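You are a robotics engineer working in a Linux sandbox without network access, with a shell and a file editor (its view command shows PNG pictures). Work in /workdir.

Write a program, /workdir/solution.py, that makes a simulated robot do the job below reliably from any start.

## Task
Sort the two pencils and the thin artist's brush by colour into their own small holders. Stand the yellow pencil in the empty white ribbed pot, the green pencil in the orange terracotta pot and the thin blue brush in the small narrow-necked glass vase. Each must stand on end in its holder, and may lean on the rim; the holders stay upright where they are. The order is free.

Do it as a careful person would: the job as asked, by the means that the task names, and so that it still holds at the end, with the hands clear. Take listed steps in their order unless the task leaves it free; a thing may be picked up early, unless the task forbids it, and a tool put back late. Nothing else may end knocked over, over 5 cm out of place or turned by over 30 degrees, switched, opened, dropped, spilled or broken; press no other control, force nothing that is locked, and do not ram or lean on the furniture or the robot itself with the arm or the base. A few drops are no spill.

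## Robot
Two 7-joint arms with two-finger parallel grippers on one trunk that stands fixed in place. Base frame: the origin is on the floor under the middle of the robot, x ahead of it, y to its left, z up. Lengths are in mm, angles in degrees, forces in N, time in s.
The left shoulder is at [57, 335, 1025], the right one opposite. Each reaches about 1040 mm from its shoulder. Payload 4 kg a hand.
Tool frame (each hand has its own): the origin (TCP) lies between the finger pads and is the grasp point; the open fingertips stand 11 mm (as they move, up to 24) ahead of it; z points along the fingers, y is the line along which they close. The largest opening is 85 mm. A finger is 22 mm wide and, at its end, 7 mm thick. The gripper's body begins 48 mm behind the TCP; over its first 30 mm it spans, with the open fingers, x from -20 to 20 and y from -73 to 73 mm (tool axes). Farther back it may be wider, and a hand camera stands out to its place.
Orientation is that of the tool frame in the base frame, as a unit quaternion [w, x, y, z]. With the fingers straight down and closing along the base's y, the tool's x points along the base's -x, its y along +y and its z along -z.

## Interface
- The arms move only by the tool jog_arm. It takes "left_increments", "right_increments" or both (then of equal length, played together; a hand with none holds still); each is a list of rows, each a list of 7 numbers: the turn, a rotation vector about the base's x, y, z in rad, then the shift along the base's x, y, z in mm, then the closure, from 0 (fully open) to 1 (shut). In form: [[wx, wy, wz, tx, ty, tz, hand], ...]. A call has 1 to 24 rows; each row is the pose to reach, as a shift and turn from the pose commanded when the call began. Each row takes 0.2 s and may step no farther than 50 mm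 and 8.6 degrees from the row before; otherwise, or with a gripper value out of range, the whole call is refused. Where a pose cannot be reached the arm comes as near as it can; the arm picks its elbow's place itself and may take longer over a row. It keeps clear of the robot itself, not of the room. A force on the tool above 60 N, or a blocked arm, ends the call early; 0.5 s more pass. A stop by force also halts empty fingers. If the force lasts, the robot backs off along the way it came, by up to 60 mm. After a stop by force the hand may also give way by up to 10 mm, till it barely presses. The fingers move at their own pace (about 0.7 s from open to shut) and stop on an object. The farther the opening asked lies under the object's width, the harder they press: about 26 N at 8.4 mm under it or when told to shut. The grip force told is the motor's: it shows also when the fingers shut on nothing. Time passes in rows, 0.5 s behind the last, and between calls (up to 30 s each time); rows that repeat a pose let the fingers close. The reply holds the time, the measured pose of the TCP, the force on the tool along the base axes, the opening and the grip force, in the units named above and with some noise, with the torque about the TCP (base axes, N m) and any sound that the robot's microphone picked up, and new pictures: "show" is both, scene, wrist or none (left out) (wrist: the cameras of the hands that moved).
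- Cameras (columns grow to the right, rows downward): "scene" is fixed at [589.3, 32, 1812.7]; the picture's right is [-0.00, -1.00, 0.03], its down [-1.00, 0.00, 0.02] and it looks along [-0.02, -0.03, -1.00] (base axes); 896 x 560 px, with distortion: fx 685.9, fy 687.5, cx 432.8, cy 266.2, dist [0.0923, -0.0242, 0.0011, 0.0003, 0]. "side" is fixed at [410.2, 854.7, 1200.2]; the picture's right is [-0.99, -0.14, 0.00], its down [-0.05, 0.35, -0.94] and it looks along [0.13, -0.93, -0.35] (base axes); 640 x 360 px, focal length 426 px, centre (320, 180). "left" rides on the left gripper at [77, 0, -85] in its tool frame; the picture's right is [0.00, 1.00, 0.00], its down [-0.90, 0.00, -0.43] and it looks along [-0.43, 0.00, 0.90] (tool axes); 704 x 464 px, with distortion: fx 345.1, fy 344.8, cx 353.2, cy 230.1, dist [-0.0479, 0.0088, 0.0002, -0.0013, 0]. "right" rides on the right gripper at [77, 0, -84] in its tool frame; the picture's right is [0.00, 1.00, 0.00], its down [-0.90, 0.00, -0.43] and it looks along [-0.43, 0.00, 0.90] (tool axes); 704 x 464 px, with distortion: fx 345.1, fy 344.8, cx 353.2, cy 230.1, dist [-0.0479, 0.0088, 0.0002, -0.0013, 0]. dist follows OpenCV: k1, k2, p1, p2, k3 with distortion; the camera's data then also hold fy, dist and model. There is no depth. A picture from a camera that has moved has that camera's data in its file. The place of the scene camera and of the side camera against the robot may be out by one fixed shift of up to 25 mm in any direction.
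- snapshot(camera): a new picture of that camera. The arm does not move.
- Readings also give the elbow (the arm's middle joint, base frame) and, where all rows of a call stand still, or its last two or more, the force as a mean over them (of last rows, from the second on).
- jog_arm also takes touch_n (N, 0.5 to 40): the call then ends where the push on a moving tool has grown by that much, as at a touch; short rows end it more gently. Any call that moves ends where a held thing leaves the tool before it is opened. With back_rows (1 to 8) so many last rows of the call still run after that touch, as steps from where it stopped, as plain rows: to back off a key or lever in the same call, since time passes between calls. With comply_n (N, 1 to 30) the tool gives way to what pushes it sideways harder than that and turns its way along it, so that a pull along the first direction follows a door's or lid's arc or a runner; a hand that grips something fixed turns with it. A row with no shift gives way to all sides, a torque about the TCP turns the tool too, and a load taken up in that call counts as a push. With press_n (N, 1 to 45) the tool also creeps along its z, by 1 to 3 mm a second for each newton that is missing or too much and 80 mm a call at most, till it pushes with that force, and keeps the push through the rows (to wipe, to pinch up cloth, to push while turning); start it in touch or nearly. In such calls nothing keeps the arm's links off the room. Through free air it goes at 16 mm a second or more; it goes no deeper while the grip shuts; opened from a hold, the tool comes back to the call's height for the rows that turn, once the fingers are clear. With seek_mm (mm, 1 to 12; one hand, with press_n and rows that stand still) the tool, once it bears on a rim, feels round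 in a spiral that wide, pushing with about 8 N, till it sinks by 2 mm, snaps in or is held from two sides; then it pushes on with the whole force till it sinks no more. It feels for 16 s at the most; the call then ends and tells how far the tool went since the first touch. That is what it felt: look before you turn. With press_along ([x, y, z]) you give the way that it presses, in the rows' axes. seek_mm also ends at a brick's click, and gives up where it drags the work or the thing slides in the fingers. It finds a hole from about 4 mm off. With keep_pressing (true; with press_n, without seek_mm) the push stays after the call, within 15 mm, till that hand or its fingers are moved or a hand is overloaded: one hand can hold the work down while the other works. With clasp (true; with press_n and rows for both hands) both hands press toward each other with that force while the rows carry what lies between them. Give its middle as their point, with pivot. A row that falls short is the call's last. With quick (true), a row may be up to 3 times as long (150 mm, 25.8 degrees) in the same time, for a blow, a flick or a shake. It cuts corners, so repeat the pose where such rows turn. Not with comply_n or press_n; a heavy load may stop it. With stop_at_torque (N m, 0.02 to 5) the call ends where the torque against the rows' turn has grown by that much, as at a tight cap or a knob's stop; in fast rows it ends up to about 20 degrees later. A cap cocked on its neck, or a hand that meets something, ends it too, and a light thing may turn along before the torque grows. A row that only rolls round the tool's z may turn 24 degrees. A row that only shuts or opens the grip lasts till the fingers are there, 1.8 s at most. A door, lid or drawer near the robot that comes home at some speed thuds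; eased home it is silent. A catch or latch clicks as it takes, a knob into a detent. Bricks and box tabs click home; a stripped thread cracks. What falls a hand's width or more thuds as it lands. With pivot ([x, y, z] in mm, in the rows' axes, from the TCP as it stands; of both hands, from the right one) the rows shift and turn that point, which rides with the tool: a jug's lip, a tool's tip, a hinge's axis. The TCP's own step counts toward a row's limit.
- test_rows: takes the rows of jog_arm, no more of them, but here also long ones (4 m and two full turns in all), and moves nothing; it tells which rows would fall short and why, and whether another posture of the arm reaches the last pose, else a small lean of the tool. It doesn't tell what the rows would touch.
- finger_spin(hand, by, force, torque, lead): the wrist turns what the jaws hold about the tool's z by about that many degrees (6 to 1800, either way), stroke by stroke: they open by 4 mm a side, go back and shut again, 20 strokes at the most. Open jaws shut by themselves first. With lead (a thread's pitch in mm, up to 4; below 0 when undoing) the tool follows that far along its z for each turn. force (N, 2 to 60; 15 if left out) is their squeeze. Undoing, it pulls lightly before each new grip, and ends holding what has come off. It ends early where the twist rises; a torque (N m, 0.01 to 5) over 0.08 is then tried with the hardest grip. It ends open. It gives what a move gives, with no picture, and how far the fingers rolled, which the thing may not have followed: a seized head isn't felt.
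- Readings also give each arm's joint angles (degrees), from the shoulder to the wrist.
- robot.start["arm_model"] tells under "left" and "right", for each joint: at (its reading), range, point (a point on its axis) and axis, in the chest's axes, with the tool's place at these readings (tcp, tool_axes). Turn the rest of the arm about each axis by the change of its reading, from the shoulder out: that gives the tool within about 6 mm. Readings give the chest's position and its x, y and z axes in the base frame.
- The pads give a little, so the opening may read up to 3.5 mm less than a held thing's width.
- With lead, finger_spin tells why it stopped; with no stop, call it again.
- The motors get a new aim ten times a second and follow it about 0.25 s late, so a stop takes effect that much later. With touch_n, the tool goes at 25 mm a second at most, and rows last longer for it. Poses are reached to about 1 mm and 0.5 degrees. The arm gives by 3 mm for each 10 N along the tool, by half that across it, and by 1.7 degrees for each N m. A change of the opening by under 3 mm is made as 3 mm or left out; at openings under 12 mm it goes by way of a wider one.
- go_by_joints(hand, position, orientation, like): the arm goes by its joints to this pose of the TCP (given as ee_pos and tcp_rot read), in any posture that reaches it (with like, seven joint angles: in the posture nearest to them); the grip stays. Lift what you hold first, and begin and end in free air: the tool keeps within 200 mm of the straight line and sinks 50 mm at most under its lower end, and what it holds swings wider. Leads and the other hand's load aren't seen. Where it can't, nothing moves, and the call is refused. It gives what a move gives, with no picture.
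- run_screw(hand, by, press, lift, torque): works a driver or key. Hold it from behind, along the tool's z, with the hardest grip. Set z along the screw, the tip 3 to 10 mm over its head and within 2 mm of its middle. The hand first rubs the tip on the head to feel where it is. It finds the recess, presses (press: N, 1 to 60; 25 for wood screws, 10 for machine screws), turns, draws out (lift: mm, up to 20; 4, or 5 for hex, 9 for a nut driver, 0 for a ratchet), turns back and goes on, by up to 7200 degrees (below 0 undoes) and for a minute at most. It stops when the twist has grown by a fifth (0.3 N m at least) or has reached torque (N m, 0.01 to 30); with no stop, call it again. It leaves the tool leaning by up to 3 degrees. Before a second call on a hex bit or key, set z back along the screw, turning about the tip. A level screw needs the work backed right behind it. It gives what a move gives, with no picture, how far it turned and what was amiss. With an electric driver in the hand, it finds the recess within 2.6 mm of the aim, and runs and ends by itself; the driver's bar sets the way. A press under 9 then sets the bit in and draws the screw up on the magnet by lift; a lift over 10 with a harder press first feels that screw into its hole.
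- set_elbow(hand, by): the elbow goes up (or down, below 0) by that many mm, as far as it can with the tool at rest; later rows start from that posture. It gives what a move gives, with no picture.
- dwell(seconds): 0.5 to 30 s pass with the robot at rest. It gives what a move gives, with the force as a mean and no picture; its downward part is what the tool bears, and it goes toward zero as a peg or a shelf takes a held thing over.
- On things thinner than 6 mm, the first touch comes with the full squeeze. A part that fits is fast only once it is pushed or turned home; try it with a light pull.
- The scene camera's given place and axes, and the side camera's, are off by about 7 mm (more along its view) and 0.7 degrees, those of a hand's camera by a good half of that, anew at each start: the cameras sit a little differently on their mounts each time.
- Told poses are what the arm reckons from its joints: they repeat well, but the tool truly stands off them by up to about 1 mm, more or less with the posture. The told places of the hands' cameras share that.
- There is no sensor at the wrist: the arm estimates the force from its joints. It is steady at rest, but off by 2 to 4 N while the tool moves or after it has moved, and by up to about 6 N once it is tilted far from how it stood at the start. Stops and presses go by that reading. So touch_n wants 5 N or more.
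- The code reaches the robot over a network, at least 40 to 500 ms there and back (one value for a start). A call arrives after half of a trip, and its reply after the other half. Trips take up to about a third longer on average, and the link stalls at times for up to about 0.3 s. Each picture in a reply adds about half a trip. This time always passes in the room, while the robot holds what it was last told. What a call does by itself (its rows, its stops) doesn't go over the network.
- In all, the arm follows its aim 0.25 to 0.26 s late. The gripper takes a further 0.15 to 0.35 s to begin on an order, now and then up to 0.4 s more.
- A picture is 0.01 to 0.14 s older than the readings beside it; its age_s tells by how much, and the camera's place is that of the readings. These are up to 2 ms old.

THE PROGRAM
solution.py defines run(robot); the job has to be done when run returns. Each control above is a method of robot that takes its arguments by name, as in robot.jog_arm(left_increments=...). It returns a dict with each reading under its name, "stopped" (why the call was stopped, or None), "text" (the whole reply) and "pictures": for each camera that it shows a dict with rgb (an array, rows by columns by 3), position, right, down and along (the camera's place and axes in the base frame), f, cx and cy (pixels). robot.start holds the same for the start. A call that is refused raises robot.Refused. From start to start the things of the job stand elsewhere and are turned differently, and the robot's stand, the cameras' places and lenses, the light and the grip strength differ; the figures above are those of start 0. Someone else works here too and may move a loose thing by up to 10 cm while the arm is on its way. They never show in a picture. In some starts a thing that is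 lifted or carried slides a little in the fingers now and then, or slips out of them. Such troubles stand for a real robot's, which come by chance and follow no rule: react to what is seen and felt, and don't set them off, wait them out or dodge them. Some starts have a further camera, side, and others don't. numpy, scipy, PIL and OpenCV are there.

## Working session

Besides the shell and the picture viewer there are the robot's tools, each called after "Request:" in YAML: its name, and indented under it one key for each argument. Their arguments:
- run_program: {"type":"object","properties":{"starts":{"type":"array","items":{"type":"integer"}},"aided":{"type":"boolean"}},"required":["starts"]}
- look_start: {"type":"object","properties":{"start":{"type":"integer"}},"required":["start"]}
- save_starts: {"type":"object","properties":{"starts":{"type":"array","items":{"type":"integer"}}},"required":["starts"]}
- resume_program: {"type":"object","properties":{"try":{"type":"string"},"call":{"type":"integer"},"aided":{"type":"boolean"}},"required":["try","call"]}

Start 0 reads:
clock: 0.0
left_ee_pos: [476.4, 261.6, 1069.9]
left_tcp_rot: [0.0, 0.0, 1.0, 0.0]
left_force: [0.0, 0.0, 0.0]
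left_ft_torque: [0.0, 0.0, 0.0]
left_gripper_width: 85.1
left_grip_force: 0.1
left_joint angles: [-28.0, 24.2, -56.7, 82.6, 20.2, 83.9, 151.6]
left_elbow: [204.0, 416.1, 1411.0]
right_ee_pos: [351.6, -133.4, 1173.0]
right_tcp_rot: [0.0, 0.0, 1.0, 0.001]
right_force: [0.0, 0.0, 0.0]
right_ft_torque: [0.0, 0.0, 0.0]
right_gripper_width: 85.1
right_grip_force: 0.1
right_joint angles: [33.5, 5.4, -0.3, 77.6, 0.0, 97.0, 146.3]
right_elbow: [95.9, -313.1, 1444.1]
chest position: [0.1, 0.0, 1024.7]
chest axes: [[1.0, -0.0002, 0.0], [0.0002, 1.0, 0.0], [0.0, 0.0, 1.0]]
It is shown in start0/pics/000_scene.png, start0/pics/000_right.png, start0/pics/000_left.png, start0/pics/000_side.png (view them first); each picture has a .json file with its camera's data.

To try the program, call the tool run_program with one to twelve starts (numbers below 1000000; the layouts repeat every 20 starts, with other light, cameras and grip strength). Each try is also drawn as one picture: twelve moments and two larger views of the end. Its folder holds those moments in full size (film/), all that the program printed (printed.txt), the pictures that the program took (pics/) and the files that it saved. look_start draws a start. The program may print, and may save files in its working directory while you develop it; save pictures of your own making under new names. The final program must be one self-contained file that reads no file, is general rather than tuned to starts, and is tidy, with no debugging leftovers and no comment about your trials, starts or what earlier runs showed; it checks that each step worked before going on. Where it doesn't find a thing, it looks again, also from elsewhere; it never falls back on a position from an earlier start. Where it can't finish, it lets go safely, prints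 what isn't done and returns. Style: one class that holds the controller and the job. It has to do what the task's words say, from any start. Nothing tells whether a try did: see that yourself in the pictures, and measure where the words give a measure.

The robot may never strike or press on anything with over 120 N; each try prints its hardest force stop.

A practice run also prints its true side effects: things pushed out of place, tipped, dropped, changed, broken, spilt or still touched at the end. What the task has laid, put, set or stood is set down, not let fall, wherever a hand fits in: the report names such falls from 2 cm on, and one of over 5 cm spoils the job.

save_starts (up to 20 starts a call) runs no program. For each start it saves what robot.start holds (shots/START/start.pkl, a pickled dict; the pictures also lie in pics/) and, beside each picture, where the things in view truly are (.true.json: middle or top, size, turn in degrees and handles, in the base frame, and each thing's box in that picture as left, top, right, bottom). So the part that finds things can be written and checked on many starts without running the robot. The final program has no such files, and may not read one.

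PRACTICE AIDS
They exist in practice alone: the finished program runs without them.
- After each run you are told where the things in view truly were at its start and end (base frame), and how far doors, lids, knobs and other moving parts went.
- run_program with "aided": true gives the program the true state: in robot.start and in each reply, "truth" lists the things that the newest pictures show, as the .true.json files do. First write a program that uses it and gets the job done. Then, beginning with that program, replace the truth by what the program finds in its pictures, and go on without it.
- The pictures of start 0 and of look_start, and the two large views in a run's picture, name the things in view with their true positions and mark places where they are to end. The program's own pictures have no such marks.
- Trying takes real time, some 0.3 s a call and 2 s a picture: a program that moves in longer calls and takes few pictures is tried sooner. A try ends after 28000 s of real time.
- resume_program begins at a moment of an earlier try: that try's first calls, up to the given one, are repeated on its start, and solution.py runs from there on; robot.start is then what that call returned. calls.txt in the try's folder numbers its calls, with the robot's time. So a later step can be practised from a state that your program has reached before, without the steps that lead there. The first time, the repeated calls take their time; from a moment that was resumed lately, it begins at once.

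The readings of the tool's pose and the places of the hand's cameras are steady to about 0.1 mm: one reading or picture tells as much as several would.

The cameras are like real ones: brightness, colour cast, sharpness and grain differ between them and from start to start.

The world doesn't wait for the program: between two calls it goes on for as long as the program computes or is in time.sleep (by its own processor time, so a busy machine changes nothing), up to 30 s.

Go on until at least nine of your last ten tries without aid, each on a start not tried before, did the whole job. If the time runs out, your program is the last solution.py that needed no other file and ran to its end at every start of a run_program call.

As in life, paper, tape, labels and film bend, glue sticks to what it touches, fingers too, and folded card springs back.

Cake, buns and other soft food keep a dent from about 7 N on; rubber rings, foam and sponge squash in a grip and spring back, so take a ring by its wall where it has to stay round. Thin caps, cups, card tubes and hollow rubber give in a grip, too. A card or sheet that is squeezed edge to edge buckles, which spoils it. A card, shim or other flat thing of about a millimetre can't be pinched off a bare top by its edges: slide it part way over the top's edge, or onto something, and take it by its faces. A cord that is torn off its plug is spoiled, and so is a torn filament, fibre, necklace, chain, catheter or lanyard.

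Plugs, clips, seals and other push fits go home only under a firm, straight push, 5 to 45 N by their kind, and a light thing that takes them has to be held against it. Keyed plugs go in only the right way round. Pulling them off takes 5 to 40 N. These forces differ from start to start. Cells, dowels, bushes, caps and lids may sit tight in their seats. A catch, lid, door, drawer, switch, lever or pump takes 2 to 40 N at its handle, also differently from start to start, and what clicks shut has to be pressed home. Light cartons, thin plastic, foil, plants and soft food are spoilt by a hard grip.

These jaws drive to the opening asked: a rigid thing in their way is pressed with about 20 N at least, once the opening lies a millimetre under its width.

```bash
cd /workdir; ls -laR . | head -50; cat start0/pics/*.json; nproc; python3 -V; pip list 2>/dev/null
```

```text
.:
total 16
drwxr-xr-x  4 agent agent 4096 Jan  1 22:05 .
drwxr-xr-x 22 root  root  4096 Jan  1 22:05 ..
drwxr-xr-x  2 agent agent 4096 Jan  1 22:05 pics
drwxr-xr-x  3 agent agent 4096 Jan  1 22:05 start0

./pics:
total 8
drwxr-xr-x 2 agent agent 4096 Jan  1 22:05 .
drwxr-xr-x 4 agent agent 4096 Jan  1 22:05 ..

./start0:
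total 12
drwxr-xr-x 3 agent agent 4096 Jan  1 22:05 .
drwxr-xr-x 4 agent agent 4096 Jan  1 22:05 ..
drwxr-xr-x 2 agent agent 4096 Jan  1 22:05 pics

./start0/pics:
total 2060
drwxr-xr-x 2 agent agent   4096 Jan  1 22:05 .
drwxr-xr-x 3 agent agent   4096 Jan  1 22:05 ..
-rw-r--r-- 1 agent agent    271 Jan  1  1970 000_left.json
-rw-r--r-- 1 agent agent 464433 Jan  1  1970 000_left.png
-rw-r--r-- 1 agent agent    273 Jan  1  1970 000_right.json
-rw-r--r-- 1 agent agent 474567 Jan  1  1970 000_right.png
-rw-r--r-- 1 agent agent    277 Jan  1  1970 000_scene.json
-rw-r--r-- 1 agent agent 759964 Jan  1  1970 000_scene.png
-rw-r--r-- 1 agent agent    197 Jan  1  1970 000_side.json
-rw-r--r-- 1 agent agent 379243 Jan  1  1970 000_side.png
{"position": [400.4, 261.7, 1153.2], "right": [0.0007, 1.0, 0.0007], "down": [0.9021, -0.0009, 0.4314], "along": [0.4314, 0.0004, -0.9021], "f": 345.1, "cx": 353.2, "cy": 230.1, "fy": 344.8, "dist": [-0.0479, 0.0088, 0.0002, -0.0013, 0], "model": "radial", "age_s": 0.12}{"position": [275.6, -133.0, 1258.3], "right": [0.0003, 1.0, 0.0019], "down": [0.9021, -0.0011, 0.4317], "along": [0.4317, 0.0016, -0.9021], "f": 345.1, "cx": 353.2, "cy": 230.1, "fy": 344.8, "dist": [-0.0479, 0.0088, 0.0002, -0.0013, 0], "model": "radial", "age_s": 0.129}{"position": [589.3, 32.0, 1812.7], "right": [-0.0002, -0.9996, 0.0283], "down": [-0.9997, 0.0009, 0.0234], "along": [-0.0235, -0.0283, -0.9993], "f": 685.9, "cx": 432.8, "cy": 266.2, "fy": 687.5, "dist": [0.0923, -0.0242, 0.0011, 0.0003, 0], "model": "radial", "age_s": 0.112}{"position": [410.2, 854.7, 1200.2], "right": [-0.9905, -0.1377, 0.0], "down": [-0.0484, 0.3482, -0.9362], "along": [0.1289, -0.9273, -0.3515], "f": 426.4, "cx": 320.0, "cy": 180.0, "age_s": 0.131}2
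Python 3.13.15
```

View /workdir/start0/pics/000_scene.png

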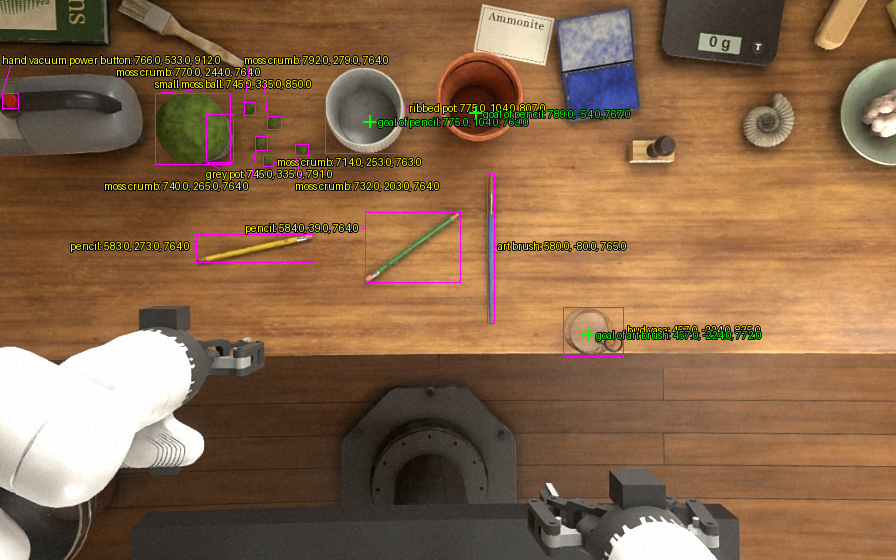

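View /workdir/start0/pics/000_right.png

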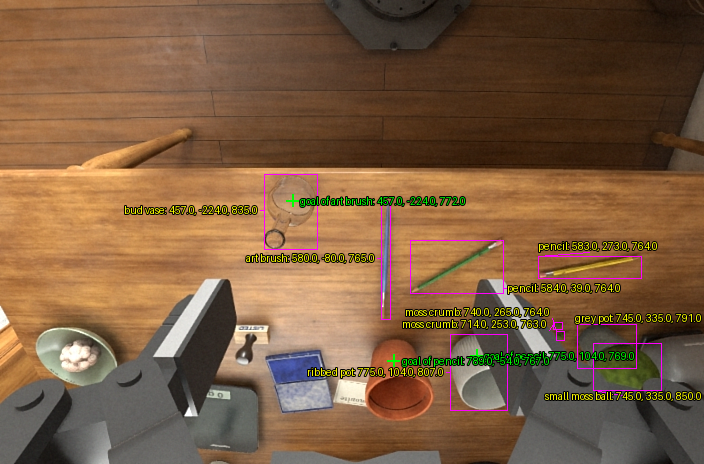

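View /workdir/start0/pics/000_left.png

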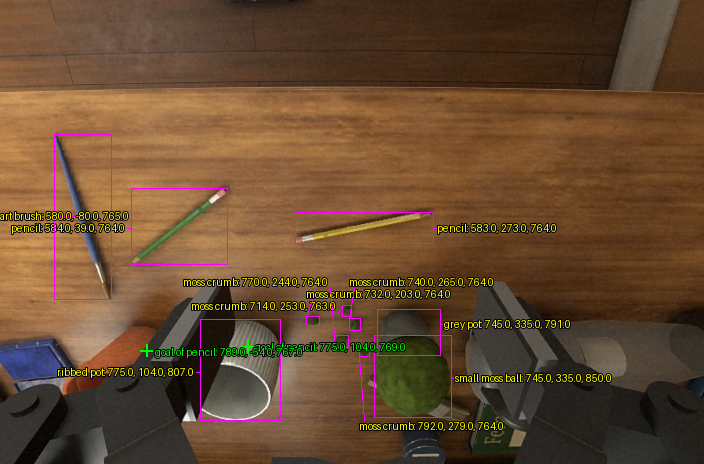

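View /workdir/start0/pics/000_side.png

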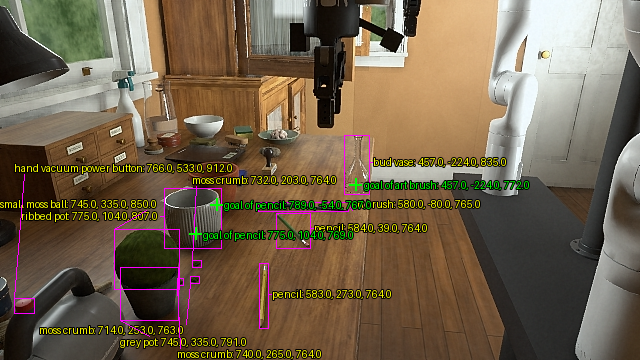

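Request:
save_starts:
  starts: [0,1,2,3,4,5,6,7,8,9,10,11,12,13,14,15,16,17,18,19]

```text
shots/0: start.pkl, pics/000_scene.true.json, pics/000_right.true.json, pics/000_left.true.json, pics/000_side.true.json
shots/1: start.pkl, pics/000_scene.true.json, pics/000_right.true.json, pics/000_left.true.json, pics/000_side.true.json
shots/2: start.pkl, pics/000_scene.true.json, pics/000_right.true.json, pics/000_left.true.json, pics/000_side.true.json
shots/3: start.pkl, pics/000_scene.true.json, pics/000_right.true.json, pics/000_left.true.json, pics/000_side.true.json
shots/4: start.pkl, pics/000_scene.true.json, pics/000_right.true.json, pics/000_left.true.json, pics/000_side.true.json
shots/5: start.pkl, pics/000_scene.true.json, pics/000_right.true.json, pics/000_left.true.json, pics/000_side.true.json
shots/6: start.pkl, pics/000_scene.true.json, pics/000_right.true.json, pics/000_left.true.json, pics/000_side.true.json
shots/7: start.pkl, pics/000_scene.true.json, pics/000_right.true.json, pics/000_left.true.json, pics/000_side.true.json
shots/8: start.pkl, pics/000_scene.true.json, pics/000_right.true.json, pics/000_left.true.json, pics/000_side.true.json
shots/9: start.pkl, pics/000_scene.true.json, pics/000_right.true.json, pics/000_left.true.json, pics/000_side.true.json
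shots/10: start.pkl, pics/000_scene.true.json, pics/000_right.true.json, pics/000_left.true.json, pics/000_side.true.json
shots/11: start.pkl, pics/000_scene.true.json, pics/000_right.true.json, pics/000_left.true.json, pics/000_side.true.json
shots/12: start.pkl, pics/000_scene.true.json, pics/000_right.true.json, pics/000_left.true.json, pics/000_side.true.json
shots/13: start.pkl, pics/000_scene.true.json, pics/000_right.true.json, pics/000_left.true.json, pics/000_side.true.json
shots/14: start.pkl, pics/000_scene.true.json, pics/000_right.true.json, pics/000_left.true.json, pics/000_side.true.json
shots/15: start.pkl, pics/000_scene.true.json, pics/000_right.true.json, pics/000_left.true.json, pics/000_side.true.json
shots/16: start.pkl, pics/000_scene.true.json, pics/000_right.true.json, pics/000_left.true.json, pics/000_side.true.json
shots/17: start.pkl, pics/000_scene.true.json, pics/000_right.true.json, pics/000_left.true.json, pics/000_side.true.json
shots/18: start.pkl, pics/000_scene.true.json, pics/000_right.true.json, pics/000_left.true.json, pics/000_side.true.json
shots/19: start.pkl, pics/000_scene.true.json, pics/000_right.true.json, pics/000_left.true.json, pics/000_side.true.json
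```

```bash
cd /workdir; ls -R shots/0; cat shots/0/pics/000_scene.true.json; python3 -c "
import pickle
s=pickle.load(open('shots/0/start.pkl','rb'))
for k,v in s.items():
    if k=='pictures':
        for c,p in v.items(): print(c,{a:(b if a!='rgb' else b.shape) for a,b in p.items()})
    else: print(k,repr(v))
"
```

```text
shots/0:
pics
start.pkl

shots/0/pics:
000_left.json
000_left.png
000_left.true.json
000_right.json
000_right.png
000_right.true.json
000_scene.json
000_scene.png
000_scene.true.json
000_side.json
000_side.png
000_side.true.json
{"time_s": 0.0, "things": [{"name": "pencil", "centre": [583.0, 273.0, 764.0], "size": [172.0, 8.0, 8.0], "yaw": 102.0, "tilt": 0, "foot_top_z": [760.0, 768.0], "box": [196, 234, 313, 262]}, {"name": "ribbed pot", "centre": [775.0, 104.0, 807.0], "size": [110.0, 107.0, 93.0], "yaw": -91.0, "tilt": 0, "foot_top_z": [760.0, 853.0], "box": [325, 67, 405, 153]}, {"name": "pencil", "centre": [584.0, 39.0, 764.0], "size": [172.0, 8.0, 8.0], "yaw": -55.0, "tilt": 0, "foot_top_z": [760.0, 768.0], "box": [365, 212, 460, 282]}, {"name": "spare pot", "top": [789.0, -54.0, 767.0], "size": [58.0, 58.0], "yaw": 173.0}, {"name": "art brush", "centre": [580.0, -80.0, 765.0], "size": [225.0, 9.0, 10.0], "yaw": 0.0, "tilt": 0, "foot_top_z": [760.0, 770.0], "box": [487, 174, 494, 323]}, {"name": "bud vase", "top": [457.0, -224.0, 772.0], "size": [47.0, 47.0], "yaw": -62.0}, {"name": "small moss ball", "centre": [745.0, 335.0, 850.0], "size": [92.0, 92.0, 92.0], "yaw": -90.0, "tilt": 0, "foot_top_z": [804.0, 896.0], "box": [155, 93, 230, 164]}, {"name": "moss crumb", "centre": [714.0, 253.0, 763.0], "size": [13.0, 11.0, 7.0], "yaw": -22.0, "tilt": 0, "foot_top_z": [760.0, 767.0], "box": [263, 155, 273, 166]}, {"name": "grey pot", "centre": [745.0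, 335.0, 791.0], "size": [84.0, 82.0, 63.0], "yaw": -90.0, "tilt": 0, "foot_top_z": [760.0, 823.0], "box": [206, 114, 233, 162]}, {"name": "bud vase", "centre": [457.0, -224.0, 835.0], "size": [69.0, 69.0, 150.0], "yaw": -62.0, "tilt": 0, "foot_top_z": [760.0, 910.0], "box": [563, 307, 623, 356]}, {"name": "moss crumb", "centre": [732.0, 203.0, 764.0], "size": [15.0, 12.0, 7.0], "yaw": -59.0, "tilt": 0, "foot_top_z": [760.0, 767.0], "box": [295, 144, 308, 155]}, {"name": "moss crumb", "centre": [740.0, 265.0, 764.0], "size": [16.0, 12.0, 8.0], "yaw": 2.0, "tilt": 0, "foot_top_z": [760.0, 768.0], "box": [255, 136, 267, 150]}, {"name": "moss crumb", "centre": [770.0, 244.0, 764.0], "size": [16.0, 13.0, 8.0], "yaw": -75.0, "tilt": 0, "foot_top_z": [760.0, 768.0], "box": [267, 116, 281, 129]}, {"name": "hand vacuum power button", "centre": [766.0, 533.0, 912.0], "handles": [[766.0, 533.0, 914.0]], "moves": "slides", "axis": [0.0, -0.02, -1.0], "now": -0.0, "shut_open": [0.0, 2.0], "box": [2, 93, 18, 108]}, {"name": "moss crumb", "centre": [792.0, 279.0, 764.0], "size": [15.0, 12.0, 8.0], "yaw": 8.0, "tilt": 0, "foot_top_z": [760.0, 768.0], "box": [244, 102, 255, 115]}]}stopped None
text 'clock: 0.0\nleft_ee_pos: [476.4, 261.6, 1069.9]\nleft_tcp_rot: [0.0, 0.0, 1.0, 0.0]\nleft_force: [0.0, 0.0, 0.0]\nleft_ft_torque: [0.0, 0.0, 0.0]\nleft_gripper_width: 85.1\nleft_grip_force: 0.1\nleft_joint angles: [-28.0, 24.2, -56.7, 82.6, 20.2, 83.9, 151.6]\nleft_elbow: [204.0, 416.1, 1411.0]\nright_ee_pos: [351.6, -133.4, 1173.0]\nright_tcp_rot: [0.0, 0.0, 1.0, 0.001]\nright_force: [0.0, 0.0, 0.0]\nright_ft_torque: [0.0, 0.0, 0.0]\nright_gripper_width: 85.1\nright_grip_force: 0.1\nright_joint angles: [33.5, 5.4, -0.3, 77.6, 0.0, 97.0, 146.3]\nright_elbow: [95.9, -313.1, 1444.1]\nchest position: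 [0.1, 0.0, 1024.7]\nchest axes: [[1.0, -0.0002, 0.0], [0.0002, 1.0, 0.0], [0.0, 0.0, 1.0]]'
clock 0.0
left_ee_pos [476.4, 261.6, 1069.9]
left_tcp_rot [0.0, 0.0, 1.0, 0.0]
left_force [0.0, 0.0, 0.0]
left_ft_torque [0.0, 0.0, 0.0]
left_gripper_width 85.1
left_grip_force 0.1
left_joint angles [-28.0, 24.2, -56.7, 82.6, 20.2, 83.9, 151.6]
left_elbow [204.0, 416.1, 1411.0]
right_ee_pos [351.6, -133.4, 1173.0]
right_tcp_rot [0.0, 0.0, 1.0, 0.001]
right_force [0.0, 0.0, 0.0]
right_ft_torque [0.0, 0.0, 0.0]
right_gripper_width 85.1
right_grip_force 0.1
right_joint angles [33.5, 5.4, -0.3, 77.6, 0.0, 97.0, 146.3]
right_elbow [95.9, -313.1, 1444.1]
chest position [0.1, 0.0, 1024.7]
chest axes [[1.0, -0.0002, 0.0], [0.0002, 1.0, 0.0], [0.0, 0.0, 1.0]]
scene {'position': array([ 589.3,   32. , 1812.7]), 'right': array([-2.000e-04, -9.996e-01,  2.830e-02]), 'down': array([-9.997e-01,  9.000e-04,  2.340e-02]), 'along': array([-0.0235, -0.0283, -0.9993]), 'f': 685.9, 'cx': 432.8, 'cy': 266.2, 'fy': 687.5, 'dist': array([ 0.0923, -0.0242,  0.0011,  0.0003,  0.    ]), 'model': 'radial', 'age_s': 0.112, 'rgb': (560, 896, 3)}
right {'position': array([ 275.6, -133. , 1258.3]), 'right': array([3.0e-04, 1.0e+00, 1.9e-03]), 'down': array([ 0.9021, -0.0011,  0.4317]), 'along': array([ 0.4317,  0.0016, -0.9021]), 'f': 345.1, 'cx': 353.2, 'cy': 230.1, 'fy': 344.8, 'dist': array([-0.0479,  0.0088,  0.0002, -0.0013,  0.    ]), 'model': 'radial', 'age_s': 0.129, 'rgb': (464, 704, 3)}
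left {'position': array([ 400.4,  261.7, 1153.2]), 'right': array([7.e-04, 1.e+00, 7.e-04]), 'down': array([ 9.021e-01, -9.000e-04,  4.314e-01]), 'along': array([ 4.314e-01,  4.000e-04, -9.021e-01]), 'f': 345.1, 'cx': 353.2, 'cy': 230.1, 'fy': 344.8, 'dist': array([-0.0479,  0.0088,  0.0002, -0.0013,  0.    ]), 'model': 'radial', 'age_s': 0.12, 'rgb': (464, 704, 3)}
side {'position': array([ 410.2,  854.7, 1200.2]), 'right': array([-0.9905, -0.1377,  0.    ]), 'down': array([-0.0484,  0.3482, -0.9362]), 'along': array([ 0.1289, -0.9273, -0.3515]), 'f': 426.4, 'cx': 320.0, 'cy': 180.0, 'age_s': 0.131, 'rgb': (360, 640, 3)}
arm_model {'left': {'at': [-28.01, 24.22, -56.67, 82.63, 20.16, 83.88, 151.57], 'range': [[-175.0, 175.0], [-126.0, 126.0], [-175.0, 175.0], [2.0, 145.0], [-175.0, 175.0], [-117.0, 117.0], [-175.0, 175.0]], 'point': [[60.0, 330.0, -128.4], [57.5, 334.7, 0.0], [130.7, 380.9, 191.9], [204.2, 416.1, 385.9], [383.8, 312.0, 365.9], [476.4, 261.7, 354.6], [476.3, 261.6, 187.1]], 'axis': [[0.0, 0.0, -1.0], [-0.4697, 0.8828, 0.0], [0.3622, 0.1927, 0.912], [0.4146, 0.843, -0.3428], [0.8744, -0.4734, -0.1067], [0.4761, 0.8794, 0.0], [-0.0001, 0.0, -1.0]], 'slides': [False, False, False, False, False, False, False], 'tcp': [476.3, 261.6, 45.1], 'tool_axes': [[-1.0, 0.0001, 0.0001], [0.0001, 1.0, 0.0], [-0.0001, 0.0, -1.0]]}, 'right': {'at': [33.48, 5.38, -0.28, 77.55, -0.01, 97.01, 146.25], 'range': [[-175.0, 175.0], [-126.0, 126.0], [-175.0, 175.0], [2.0, 145.0], [-175.0, 175.0], [-117.0, 117.0], [-175.0, 175.0]], 'point': [[60.0, -330.0, -128.4], [63.0, -334.5, 0.0], [82.9, -328.9, 209.5], [95.8, -312.7, 418.9], [264.3, -192.5, 444.6], [351.5, -133.9, 457.6], [351.5, -133.6, 290.1]], 'axis': [[0.0, 0.0, 1.0], [-0.5517, 0.8341, 0.0], [-0.0782, -0.0517, -0.9956],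 [-0.5558, 0.8313, 0.0005], [-0.825, -0.5515, -0.123], [-0.5558, 0.8313, 0.0007], [-0.0005, -0.0012, 1.0]], 'slides': [False, False, False, False, False, False, False], 'tcp': [351.6, -133.4, 148.1], 'tool_axes': [[-1.0, -0.0003, -0.0005], [-0.0003, 1.0, 0.0012], [0.0005, 0.0012, -1.0]]}}
```

```bash
cd /workdir; cat > tab.py <<'E'
import json,pickle,glob,sys
for s in sorted(int(p.split('/')[1]) for p in glob.glob('shots/*')):
    st=pickle.load(open(f'shots/{s}/start.pkl','rb'))
    T={}
    for f in glob.glob(f'shots/{s}/pics/*.true.json'):
        for t in json.load(open(f))['things']:
            T[(t['name'],tuple(t.get('centre',t.get('top'))))]=t
    print('==',s,list(st['pictures']),st['pictures']['scene']['position'],st['left_ee_pos'],st['right_ee_pos'],st['chest position'])
    for k,t in sorted(T.items()):
        if 'crumb' in k[0] or 'button' in k[0]: continue
        print('   ',k[0],k[1],t.get('size'),t.get('yaw'),t.get('foot_top_z'))
E
python3 tab.py
python3 - <<'E'
import pickle,numpy as np
from PIL import Image
for g in range(5):
    ims=[pickle.load(open(f'/workdir/shots/{s}/start.pkl','rb'))['pictures']['scene']['rgb'] for s in range(g*4,g*4+4)]
    Image.fromarray(np.vstack([np.hstack(ims[:2]),np.hstack(ims[2:])])).save(f'/workdir/m{g}.png')
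E
```

```text
== 0 ['scene', 'right', 'left', 'side'] [ 589.3   32.  1812.7] [476.4, 261.6, 1069.9] [351.6, -133.4, 1173.0] [0.1, 0.0, 1024.7]
    art brush (580.0, -80.0, 765.0) [225.0, 9.0, 10.0] 0.0 [760.0, 770.0]
    bud vase (457.0, -224.0, 772.0) [47.0, 47.0] -62.0 None
    bud vase (457.0, -224.0, 835.0) [69.0, 69.0, 150.0] -62.0 [760.0, 910.0]
    grey pot (745.0, 335.0, 791.0) [84.0, 82.0, 63.0] -90.0 [760.0, 823.0]
    pencil (583.0, 273.0, 764.0) [172.0, 8.0, 8.0] 102.0 [760.0, 768.0]
    pencil (584.0, 39.0, 764.0) [172.0, 8.0, 8.0] -55.0 [760.0, 768.0]
    ribbed pot (775.0, 104.0, 807.0) [110.0, 107.0, 93.0] -91.0 [760.0, 853.0]
    small moss ball (745.0, 335.0, 850.0) [92.0, 92.0, 92.0] -90.0 [804.0, 896.0]
    spare pot (789.0, -54.0, 767.0) [58.0, 58.0] 173.0 None
== 1 ['scene', 'right', 'left', 'side'] [ 637.3   67.  1748.8] [418.2, 192.2, 1080.9] [406.5, -215.5, 1110.6] [-0.2, -0.1, 1024.8]
    art brush (510.0, -186.0, 765.0) [225.0, 9.0, 10.0] -56.0 [760.0, 770.0]
    bud vase (656.0, -224.0, 772.0) [47.0, 47.0] 85.0 None
    bud vase (656.0, -224.0, 835.0) [69.0, 69.0, 150.0] 85.0 [760.0, 910.0]
    grey pot (695.0, 335.0, 791.0) [84.0, 82.0, 63.0] -90.0 [760.0, 823.0]
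    pencil (459.0, 49.0, 764.0) [172.0, 8.0, 8.0] 55.0 [760.0, 768.0]
    pencil (580.0, 167.0, 764.0) [172.0, 8.0, 8.0] 161.0 [760.0, 768.0]
    ribbed pot (795.0, 122.0, 807.0) [110.0, 107.0, 93.0] -18.0 [760.0, 853.0]
    rubber stamp (675.0, -320.0, 799.0) [62.0, 30.0, 78.0] -90.0 [760.0, 838.0]
    small moss ball (695.0, 335.0, 850.0) [92.0, 92.0, 92.0] -90.0 [804.0, 896.0]
    spare pot (707.0, -51.0, 767.0) [58.0, 58.0] -100.0 None
== 2 ['scene', 'right', 'left', 'side'] [ 638.4  151.8 1731.8] [437.3, 142.1, 1065.6] [404.8, -218.6, 1139.2] [0.0, 0.0, 1024.8]
    art brush (538.0, -224.0, 765.0) [225.0, 9.0, 10.0] 95.0 [760.0, 770.0]
    bud vase (635.0, -254.0, 772.0) [47.0, 47.0] 108.0 None
    bud vase (635.0, -254.0, 835.0) [69.0, 69.0, 150.0] 108.0 [760.0, 910.0]
    grey pot (745.0, 285.0, 791.0) [84.0, 82.0, 63.0] -90.0 [760.0, 823.0]
    pencil (486.0, -14.0, 764.0) [172.0, 8.0, 8.0] 112.0 [760.0, 768.0]
    pencil (641.0, 99.0, 764.0) [172.0, 8.0, 8.0] -119.0 [760.0, 768.0]
    ribbed pot (846.0, 71.0, 807.0) [110.0, 107.0, 93.0] -91.0 [760.0, 853.0]
    small moss ball (745.0, 285.0, 850.0) [92.0, 92.0, 92.0] -90.0 [804.0, 896.0]
    spare pot (680.0, -94.0, 767.0) [58.0, 58.0] -57.0 None
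    terracotta pot (680.0, -94.0, 809.0) [118.0, 115.0, 98.0] -57.0 [760.0, 858.0]
== 3 ['scene', 'right', 'left', 'side'] [ 713.1 -435.7 2086.4] [474.2, 266.0, 1094.6] [343.7, -152.5, 1162.3] [0.0, -0.0, 1024.8]
    art brush (656.0, 32.0, 765.0) [225.0, 9.0, 10.0] 75.0 [760.0, 770.0]
    bud vase (623.0, -344.0, 772.0) [47.0, 47.0] 117.0 None
    grey pot (745.0, 385.0, 791.0) [84.0, 82.0, 63.0] -90.0 [760.0, 823.0]
    pencil (543.0, 60.0, 764.0) [172.0, 8.0, 8.0] -132.0 [760.0, 768.0]
    pencil (557.0, 294.0, 764.0) [172.0, 8.0, 8.0] 110.0 [760.0, 768.0]
    ribbed pot (822.0, 175.0, 807.0) [110.0, 107.0, 93.0] -12.0 [760.0, 853.0]
    small moss ball (745.0, 385.0, 850.0) [92.0, 92.0, 92.0] -90.0 [804.0, 896.0]
    spare pot (786.0, 18.0, 767.0) [58.0, 58.0] -80.0 None
== 4 ['scene', 'right', 'left', 'side'] [ 696.8 -195.4 1771.5] [434.4, 151.3, 1104.0] [410.4, -207.8, 1142.6] [-0.1, -0.0, 1024.8]
    art brush (492.0, -176.0, 765.0) [225.0, 9.0, 10.0] 126.0 [760.0, 770.0]
    bud vase (455.0, -372.0, 772.0) [47.0, 47.0] 47.0 None
    bud vase (455.0, -372.0, 835.0) [69.0, 69.0, 150.0] 47.0 [760.0, 910.0]
    grey pot (695.0, 285.0, 791.0) [84.0, 82.0, 63.0] -90.0 [760.0, 823.0]
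    pencil (441.0, 178.0, 764.0) [172.0, 8.0, 8.0] 44.0 [760.0, 768.0]
    pencil (490.0, 19.0, 764.0) [172.0, 8.0, 8.0] 153.0 [760.0, 768.0]
    ribbed pot (730.0, 48.0, 807.0) [110.0, 107.0, 93.0] 88.0 [760.0, 853.0]
    small moss ball (695.0, 285.0, 850.0) [92.0, 92.0, 92.0] -90.0 [804.0, 896.0]
    spare pot (730.0, -100.0, 767.0) [58.0, 58.0] -90.0 None
== 5 ['scene', 'right', 'left', 'side'] [ 659.1  234.3 1737. ] [416.4, 195.9, 1122.6] [361.0, -105.7, 1159.7] [-0.2, -0.0, 1025.0]
    art brush (378.0, -20.0, 765.0) [225.0, 9.0, 10.0] 92.0 [760.0, 770.0]
    bud vase (579.0, -124.0, 772.0) [47.0, 47.0] 117.0 None
    bud vase (579.0, -124.0, 835.0) [69.0, 69.0, 150.0] 117.0 [760.0, 910.0]
    pencil (431.0, 125.0, 764.0) [172.0, 8.0, 8.0] -79.0 [760.0, 768.0]
    pencil (550.0, 318.0, 764.0) [172.0, 8.0, 8.0] 123.0 [760.0, 768.0]
    ribbed pot (797.0, 159.0, 807.0) [110.0, 107.0, 93.0] -29.0 [760.0, 853.0]
    small moss ball (695.0, 385.0, 850.0) [92.0, 92.0, 92.0] -90.0 [804.0, 896.0]
    spare pot (734.0, -13.0, 767.0) [58.0, 58.0] -9.0 None
== 6 ['scene', 'right', 'left', 'side'] [ 598.3  -30.4 1778. ] [357.3, 117.2, 1165.4] [413.2, -202.6, 1075.7] [-0.0, 0.0, 1024.7]
    art brush (475.0, -79.0, 765.0) [225.0, 9.0, 10.0] 15.0 [760.0, 770.0]
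    bud vase (521.0, -345.0, 772.0) [47.0, 47.0] -68.0 None
    bud vase (521.0, -345.0, 835.0) [69.0, 69.0, 150.0] -68.0 [760.0, 910.0]
    pencil (418.0, 99.0, 764.0) [172.0, 8.0, 8.0] -114.0 [760.0, 768.0]
    pencil (565.0, 241.0, 764.0) [172.0, 8.0, 8.0] 178.0 [760.0, 768.0]
    ribbed pot (747.0, 105.0, 807.0) [110.0, 107.0, 93.0] 59.0 [760.0, 853.0]
    rubber stamp (675.0, -320.0, 799.0) [62.0, 30.0, 78.0] -90.0 [760.0, 838.0]
    spare pot (730.0, -50.0, 767.0) [58.0, 58.0] -90.0 None
    terracotta pot (730.0, -50.0, 809.0) [118.0, 115.0, 98.0] -90.0 [760.0, 858.0]
== 7 ['scene', 'right', 'left', 'side'] [ 560.1   88.7 1807.4] [438.5, 139.2, 1105.4] [417.0, -193.7, 1120.3] [-0.1, 0.0, 1024.9]
    art brush (493.0, -70.0, 765.0) [225.0, 9.0, 10.0] -35.0 [760.0, 770.0]
    bud vase (409.0, -259.0, 772.0) [47.0, 47.0] -2.0 None
    bud vase (409.0, -259.0, 835.0) [69.0, 69.0, 150.0] -2.0 [760.0, 910.0]
    pencil (495.0, 54.0, 764.0) [172.0, 8.0, 8.0] -6.0 [760.0, 768.0]
    pencil (563.0, 165.0, 764.0) [172.0, 8.0, 8.0] -43.0 [760.0, 768.0]
    ribbed pot (810.0, 130.0, 807.0) [110.0, 107.0, 93.0] -90.0 [760.0, 853.0]
    rubber stamp (675.0, -320.0, 799.0) [62.0, 30.0, 78.0] -90.0 [760.0, 838.0]
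    small moss ball (695.0, 335.0, 850.0) [92.0, 92.0, 92.0] -90.0 [804.0, 896.0]
    spare pot (709.0, -70.0, 767.0) [58.0, 58.0] 110.0 None
    terracotta pot (709.0, -70.0, 809.0) [118.0, 115.0, 98.0] 110.0 [760.0, 858.0]
== 8 ['scene', 'right', 'left', 'side'] [ 593.3  -94.6 1831.9] [363.1, 98.4, 1157.2] [451.7, -302.7, 1110.8] [0.1, -0.0, 1024.8]
    art brush (570.0, -184.0, 765.0) [225.0, 9.0, 10.0] 98.0 [760.0, 770.0]
    bud vase (519.0, -469.0, 772.0) [47.0, 47.0] -50.0 None
    bud vase (519.0, -469.0, 835.0) [69.0, 69.0, 150.0] -50.0 [760.0, 910.0]
    ink pad (715.0, -295.0, 766.0) [110.0, 72.0, 13.0] -81.0 [760.0, 773.0]
    pencil (458.0, -3.0, 764.0) [172.0, 8.0, 8.0] -108.0 [760.0, 768.0]
    pencil (467.0, 185.0, 764.0) [172.0, 8.0, 8.0] 42.0 [760.0, 768.0]
    ribbed pot (719.0, 35.0, 807.0) [110.0, 107.0, 93.0] 87.0 [760.0, 853.0]
    rubber stamp (625.0, -370.0, 799.0) [62.0, 30.0, 78.0] -90.0 [760.0, 838.0]
    spare pot (680.0, -100.0, 767.0) [58.0, 58.0] -90.0 None
    terracotta pot (680.0, -100.0, 809.0) [118.0, 115.0, 98.0] -90.0 [760.0, 858.0]
== 9 ['scene', 'right', 'left', 'side'] [ 711.3 -135.5 1770.7] [429.5, 163.3, 1133.7] [432.0, -157.5, 1123.5] [0.0, -0.1, 1024.8]
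    art brush (541.0, -200.0, 765.0) [225.0, 9.0, 10.0] 110.0 [760.0, 770.0]
    bud vase (688.0, -15.0, 772.0) [47.0, 47.0] 74.0 None
    bud vase (688.0, -15.0, 835.0) [69.0, 69.0, 150.0] 74.0 [760.0, 910.0]
    pencil (547.0, -18.0, 764.0) [172.0, 8.0, 8.0] -180.0 [760.0, 768.0]
    pencil (575.0, 160.0, 764.0) [172.0, 8.0, 8.0] 116.0 [760.0, 768.0]
    ribbed pot (965.0, -18.0, 807.0) [110.0, 107.0, 93.0] 8.0 [760.0, 853.0]
    rubber stamp (675.0, -320.0, 799.0) [62.0, 30.0, 78.0] -90.0 [760.0, 838.0]
    small moss ball (695.0, 335.0, 850.0) [92.0, 92.0, 92.0] -90.0 [804.0, 896.0]
    spare pot (778.0, 137.0, 767.0) [58.0, 58.0] -111.0 None
== 10 ['scene', 'right', 'left', 'side'] [ 866.8 -166.7 1831.6] [464.1, 283.4, 1070.5] [443.7, -120.5, 1070.5] [-0.1, -0.1, 1024.8]
    art brush (549.0, 13.0, 765.0) [225.0, 9.0, 10.0] 24.0 [760.0, 770.0]
    bud vase (459.0, -246.0, 772.0) [47.0, 47.0] 35.0 None
    bud vase (459.0, -246.0, 835.0) [69.0, 69.0, 150.0] 35.0 [760.0, 910.0]
    grey pot (695.0, 385.0, 791.0) [84.0, 82.0, 63.0] -90.0 [760.0, 823.0]
    pencil (451.0, 129.0, 764.0) [172.0, 8.0, 8.0] -27.0 [760.0, 768.0]
    pencil (470.0, 322.0, 764.0) [172.0, 8.0, 8.0] 175.0 [760.0, 768.0]
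    ribbed pot (961.0, 36.0, 807.0) [110.0, 107.0, 93.0] -3.0 [760.0, 853.0]
    rubber stamp (675.0, -270.0, 799.0) [62.0, 30.0, 78.0] -90.0 [760.0, 838.0]
    small moss ball (695.0, 385.0, 850.0) [92.0, 92.0, 92.0] -90.0 [804.0, 896.0]
    spare pot (730.0, 0.0, 767.0) [58.0, 58.0] -90.0 None
    terracotta pot (730.0, 0.0, 809.0) [118.0, 115.0, 98.0] -90.0 [760.0, 858.0]
== 11 ['scene', 'right', 'left', 'side'] [ 6.0440e+02 -1.6000e+00  1.7774e+03] [439.6, 132.4, 1122.6] [434.4, -151.4, 1144.6] [-0.2, 0.1, 1024.8]
    art brush (547.0, -118.0, 765.0) [225.0, 9.0, 10.0] -7.0 [760.0, 770.0]
    bud vase (484.0, -275.0, 772.0) [47.0, 47.0] 152.0 None
    bud vase (484.0, -275.0, 835.0) [69.0, 69.0, 150.0] 152.0 [760.0, 910.0]
    pencil (506.0, 33.0, 764.0) [172.0, 8.0, 8.0] 119.0 [760.0, 768.0]
    pencil (547.0, 199.0, 764.0) [172.0, 8.0, 8.0] 169.0 [760.0, 768.0]
    ribbed pot (785.0, 151.0, 807.0) [110.0, 107.0, 93.0] 81.0 [760.0, 853.0]
    small moss ball (695.0, 335.0, 850.0) [92.0, 92.0, 92.0] -90.0 [804.0, 896.0]
    spare pot (723.0, -18.0, 767.0) [58.0, 58.0] -178.0 None
== 12 ['scene', 'right', 'left', 'side'] [ 695.9  232.8 1727.8] [479.4, 255.4, 1071.2] [425.5, -174.4, 1077.6] [0.2, -0.2, 1025.0]
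    art brush (531.0, 43.0, 765.0) [225.0, 9.0, 10.0] 10.0 [760.0, 770.0]
    bud vase (532.0, -308.0, 772.0) [47.0, 47.0] 115.0 None
    bud vase (532.0, -308.0, 835.0) [69.0, 69.0, 150.0] 115.0 [760.0, 910.0]
    grey pot (695.0, 385.0, 791.0) [84.0, 82.0, 63.0] -90.0 [760.0, 823.0]
    pencil (504.0, 122.0, 764.0) [172.0, 8.0, 8.0] 1.0 [760.0, 768.0]
    pencil (624.0, 207.0, 764.0) [172.0, 8.0, 8.0] 86.0 [760.0, 768.0]
    ribbed pot (761.0, 127.0, 807.0) [110.0, 107.0, 93.0] 0.0 [760.0, 853.0]
    rubber stamp (675.0, -270.0, 799.0) [62.0, 30.0, 78.0] -90.0 [760.0, 838.0]
    small moss ball (695.0, 385.0, 850.0) [92.0, 92.0, 92.0] -90.0 [804.0, 896.0]
    spare pot (735.0, -25.0, 767.0) [58.0, 58.0] 7.0 None
== 13 ['scene', 'right', 'left', 'side'] [ 951.3  -29.5 2053.3] [433.1, 154.4, 1138.5] [424.1, -177.5, 1093.9] [0.1, -0.0, 1024.8]
    art brush (563.0, -106.0, 765.0) [225.0, 9.0, 10.0] 167.0 [760.0, 770.0]
    bud vase (580.0, -342.0, 772.0) [47.0, 47.0] -175.0 None
    bud vase (580.0, -342.0, 835.0) [69.0, 69.0, 150.0] -175.0 [760.0, 910.0]
    pencil (469.0, -33.0, 764.0) [172.0, 8.0, 8.0] -177.0 [760.0, 768.0]
    pencil (539.0, 146.0, 764.0) [172.0, 8.0, 8.0] -109.0 [760.0, 768.0]
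    ribbed pot (819.0, 111.0, 807.0) [110.0, 107.0, 93.0] -172.0 [760.0, 853.0]
    rubber stamp (675.0, -320.0, 799.0) [62.0, 30.0, 78.0] -90.0 [760.0, 838.0]
    small moss ball (695.0, 335.0, 850.0) [92.0, 92.0, 92.0] -90.0 [804.0, 896.0]
    spare pot (665.0, 70.0, 767.0) [58.0, 58.0] -84.0 None
    terracotta pot (665.0, 70.0, 809.0) [118.0, 115.0, 98.0] -84.0 [760.0, 858.0]
== 14 ['scene', 'right', 'left', 'side'] [ 720.2  -16.4 1818.3] [424.6, 176.6, 1122.8] [394.5, -236.6, 1111.3] [-0.2, -0.1, 1024.8]
    art brush (608.0, -130.0, 765.0) [225.0, 9.0, 10.0] 83.0 [760.0, 770.0]
    bud vase (503.0, -208.0, 772.0) [47.0, 47.0] 68.0 None
    bud vase (503.0, -208.0, 835.0) [69.0, 69.0, 150.0] 68.0 [760.0, 910.0]
    pencil (463.0, -5.0, 764.0) [172.0, 8.0, 8.0] 62.0 [760.0, 768.0]
    pencil (563.0, 99.0, 764.0) [172.0, 8.0, 8.0] 115.0 [760.0, 768.0]
    ribbed pot (790.0, 61.0, 807.0) [110.0, 107.0, 93.0] -17.0 [760.0, 853.0]
    small moss ball (745.0, 285.0, 850.0) [92.0, 92.0, 92.0] -90.0 [804.0, 896.0]
    spare pot (948.0, -33.0, 767.0) [58.0, 58.0] -88.0 None
== 15 ['scene', 'right', 'left', 'side'] [ 663.1 -357.2 1795.3] [367.3, 81.5, 1158.5] [415.1, -198.5, 1085.9] [-0.1, -0.0, 1024.8]
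    art brush (655.0, -128.0, 765.0) [225.0, 9.0, 10.0] -121.0 [760.0, 770.0]
    bud vase (656.0, -394.0, 772.0) [47.0, 47.0] 79.0 None
    bud vase (656.0, -394.0, 835.0) [69.0, 69.0, 150.0] 79.0 [760.0, 910.0]
    pencil (493.0, 20.0, 764.0) [172.0, 8.0, 8.0] 152.0 [760.0, 768.0]
    pencil (513.0, 162.0, 764.0) [172.0, 8.0, 8.0] 12.0 [760.0, 768.0]
    ribbed pot (845.0, 75.0, 807.0) [110.0, 107.0, 93.0] 17.0 [760.0, 853.0]
    spare pot (789.0, -75.0, 767.0) [58.0, 58.0] 93.0 None
== 16 ['scene', 'right', 'left', 'side'] [ 688.4   32.6 1786.9] [409.0, 209.1, 1123.6] [427.6, -171.2, 1121.5] [0.0, 0.1, 1024.8]
    art brush (450.0, -11.0, 765.0) [225.0, 9.0, 10.0] 134.0 [760.0, 770.0]
    bud vase (515.0, -207.0, 772.0) [47.0, 47.0] 123.0 None
    bud vase (515.0, -207.0, 835.0) [69.0, 69.0, 150.0] 123.0 [760.0, 910.0]
    pencil (486.0, 195.0, 764.0) [172.0, 8.0, 8.0] 148.0 [760.0, 768.0]
    pencil (530.0, 100.0, 764.0) [172.0, 8.0, 8.0] 0.0 [760.0, 768.0]
    ribbed pot (818.0, 242.0, 807.0) [110.0, 107.0, 93.0] -79.0 [760.0, 853.0]
    rubber stamp (675.0, -270.0, 799.0) [62.0, 30.0, 78.0] -90.0 [760.0, 838.0]
    small moss ball (695.0, 385.0, 850.0) [92.0, 92.0, 92.0] -90.0 [804.0, 896.0]
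    spare pot (792.0, 77.0, 767.0) [58.0, 58.0] -117.0 None
== 17 ['scene', 'right', 'left', 'side'] [ 607.3   81.3 1801.5] [433.9, 151.3, 1102.2] [409.8, -208.0, 1127.1] [0.0, -0.0, 1024.7]
    art brush (492.0, -216.0, 765.0) [225.0, 9.0, 10.0] -95.0 [760.0, 770.0]
    bud vase (428.0, -145.0, 772.0) [47.0, 47.0] -84.0 None
    bud vase (428.0, -145.0, 835.0) [69.0, 69.0, 150.0] -84.0 [760.0, 910.0]
    grey pot (645.0, 285.0, 791.0) [84.0, 82.0, 63.0] -90.0 [760.0, 823.0]
    pencil (393.0, 116.0, 764.0) [172.0, 8.0, 8.0] -5.0 [760.0, 768.0]
    pencil (450.0, -3.0, 764.0) [172.0, 8.0, 8.0] 155.0 [760.0, 768.0]
    ribbed pot (709.0, 50.0, 807.0) [110.0, 107.0, 93.0] 90.0 [760.0, 853.0]
    rubber stamp (625.0, -370.0, 799.0) [62.0, 30.0, 78.0] -90.0 [760.0, 838.0]
    small moss ball (645.0, 285.0, 850.0) [92.0, 92.0, 92.0] -90.0 [804.0, 896.0]
    spare pot (847.0, -38.0, 767.0) [58.0, 58.0] -94.0 None
== 18 ['scene', 'right', 'left', 'side'] [ 784.2  303.3 1776.5] [346.4, 147.5, 1160.7] [414.0, -199.0, 1100.4] [0.1, -0.1, 1024.9]
    art brush (580.0, -80.0, 765.0) [225.0, 9.0, 10.0] 0.0 [760.0, 770.0]
    bud vase (548.0, -210.0, 772.0) [47.0, 47.0] -157.0 None
    bud vase (548.0, -210.0, 835.0) [69.0, 69.0, 150.0] -157.0 [760.0, 910.0]
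    pencil (464.0, 96.0, 764.0) [172.0, 8.0, 8.0] -104.0 [760.0, 768.0]
    pencil (543.0, 173.0, 764.0) [172.0, 8.0, 8.0] -70.0 [760.0, 768.0]
    ribbed pot (1015.0, 29.0, 807.0) [110.0, 107.0, 93.0] 79.0 [760.0, 853.0]
    spare pot (685.0, -194.0, 767.0) [58.0, 58.0] 83.0 None
    terracotta pot (685.0, -194.0, 809.0) [118.0, 115.0, 98.0] 83.0 [760.0, 858.0]
== 19 ['scene', 'right', 'left', 'side'] [ 507.6 -215.3 1801.6] [427.8, 169.4, 1077.8] [401.0, -225.2, 1136.4] [-0.0, -0.1, 1024.9]
    art brush (530.0, -130.0, 765.0) [225.0, 9.0, 10.0] 0.0 [760.0, 770.0]
    bud vase (499.0, -218.0, 772.0) [47.0, 47.0] 106.0 None
    bud vase (499.0, -218.0, 835.0) [69.0, 69.0, 150.0] 106.0 [760.0, 910.0]
    grey pot (695.0, 285.0, 791.0) [84.0, 82.0, 63.0] -90.0 [760.0, 823.0]
    pencil (438.0, 7.0, 764.0) [172.0, 8.0, 8.0] 134.0 [760.0, 768.0]
    pencil (565.0, 210.0, 764.0) [172.0, 8.0, 8.0] 66.0 [760.0, 768.0]
    ribbed pot (966.0, -36.0, 807.0) [110.0, 107.0, 93.0] 174.0 [760.0, 853.0]
    small moss ball (695.0, 285.0, 850.0) [92.0, 92.0, 92.0] -90.0 [804.0, 896.0]
    spare pot (658.0, -2.0, 767.0) [58.0, 58.0] 71.0 None
    terracotta pot (658.0, -2.0, 809.0) [118.0, 115.0, 98.0] 71.0 [760.0, 858.0]
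```

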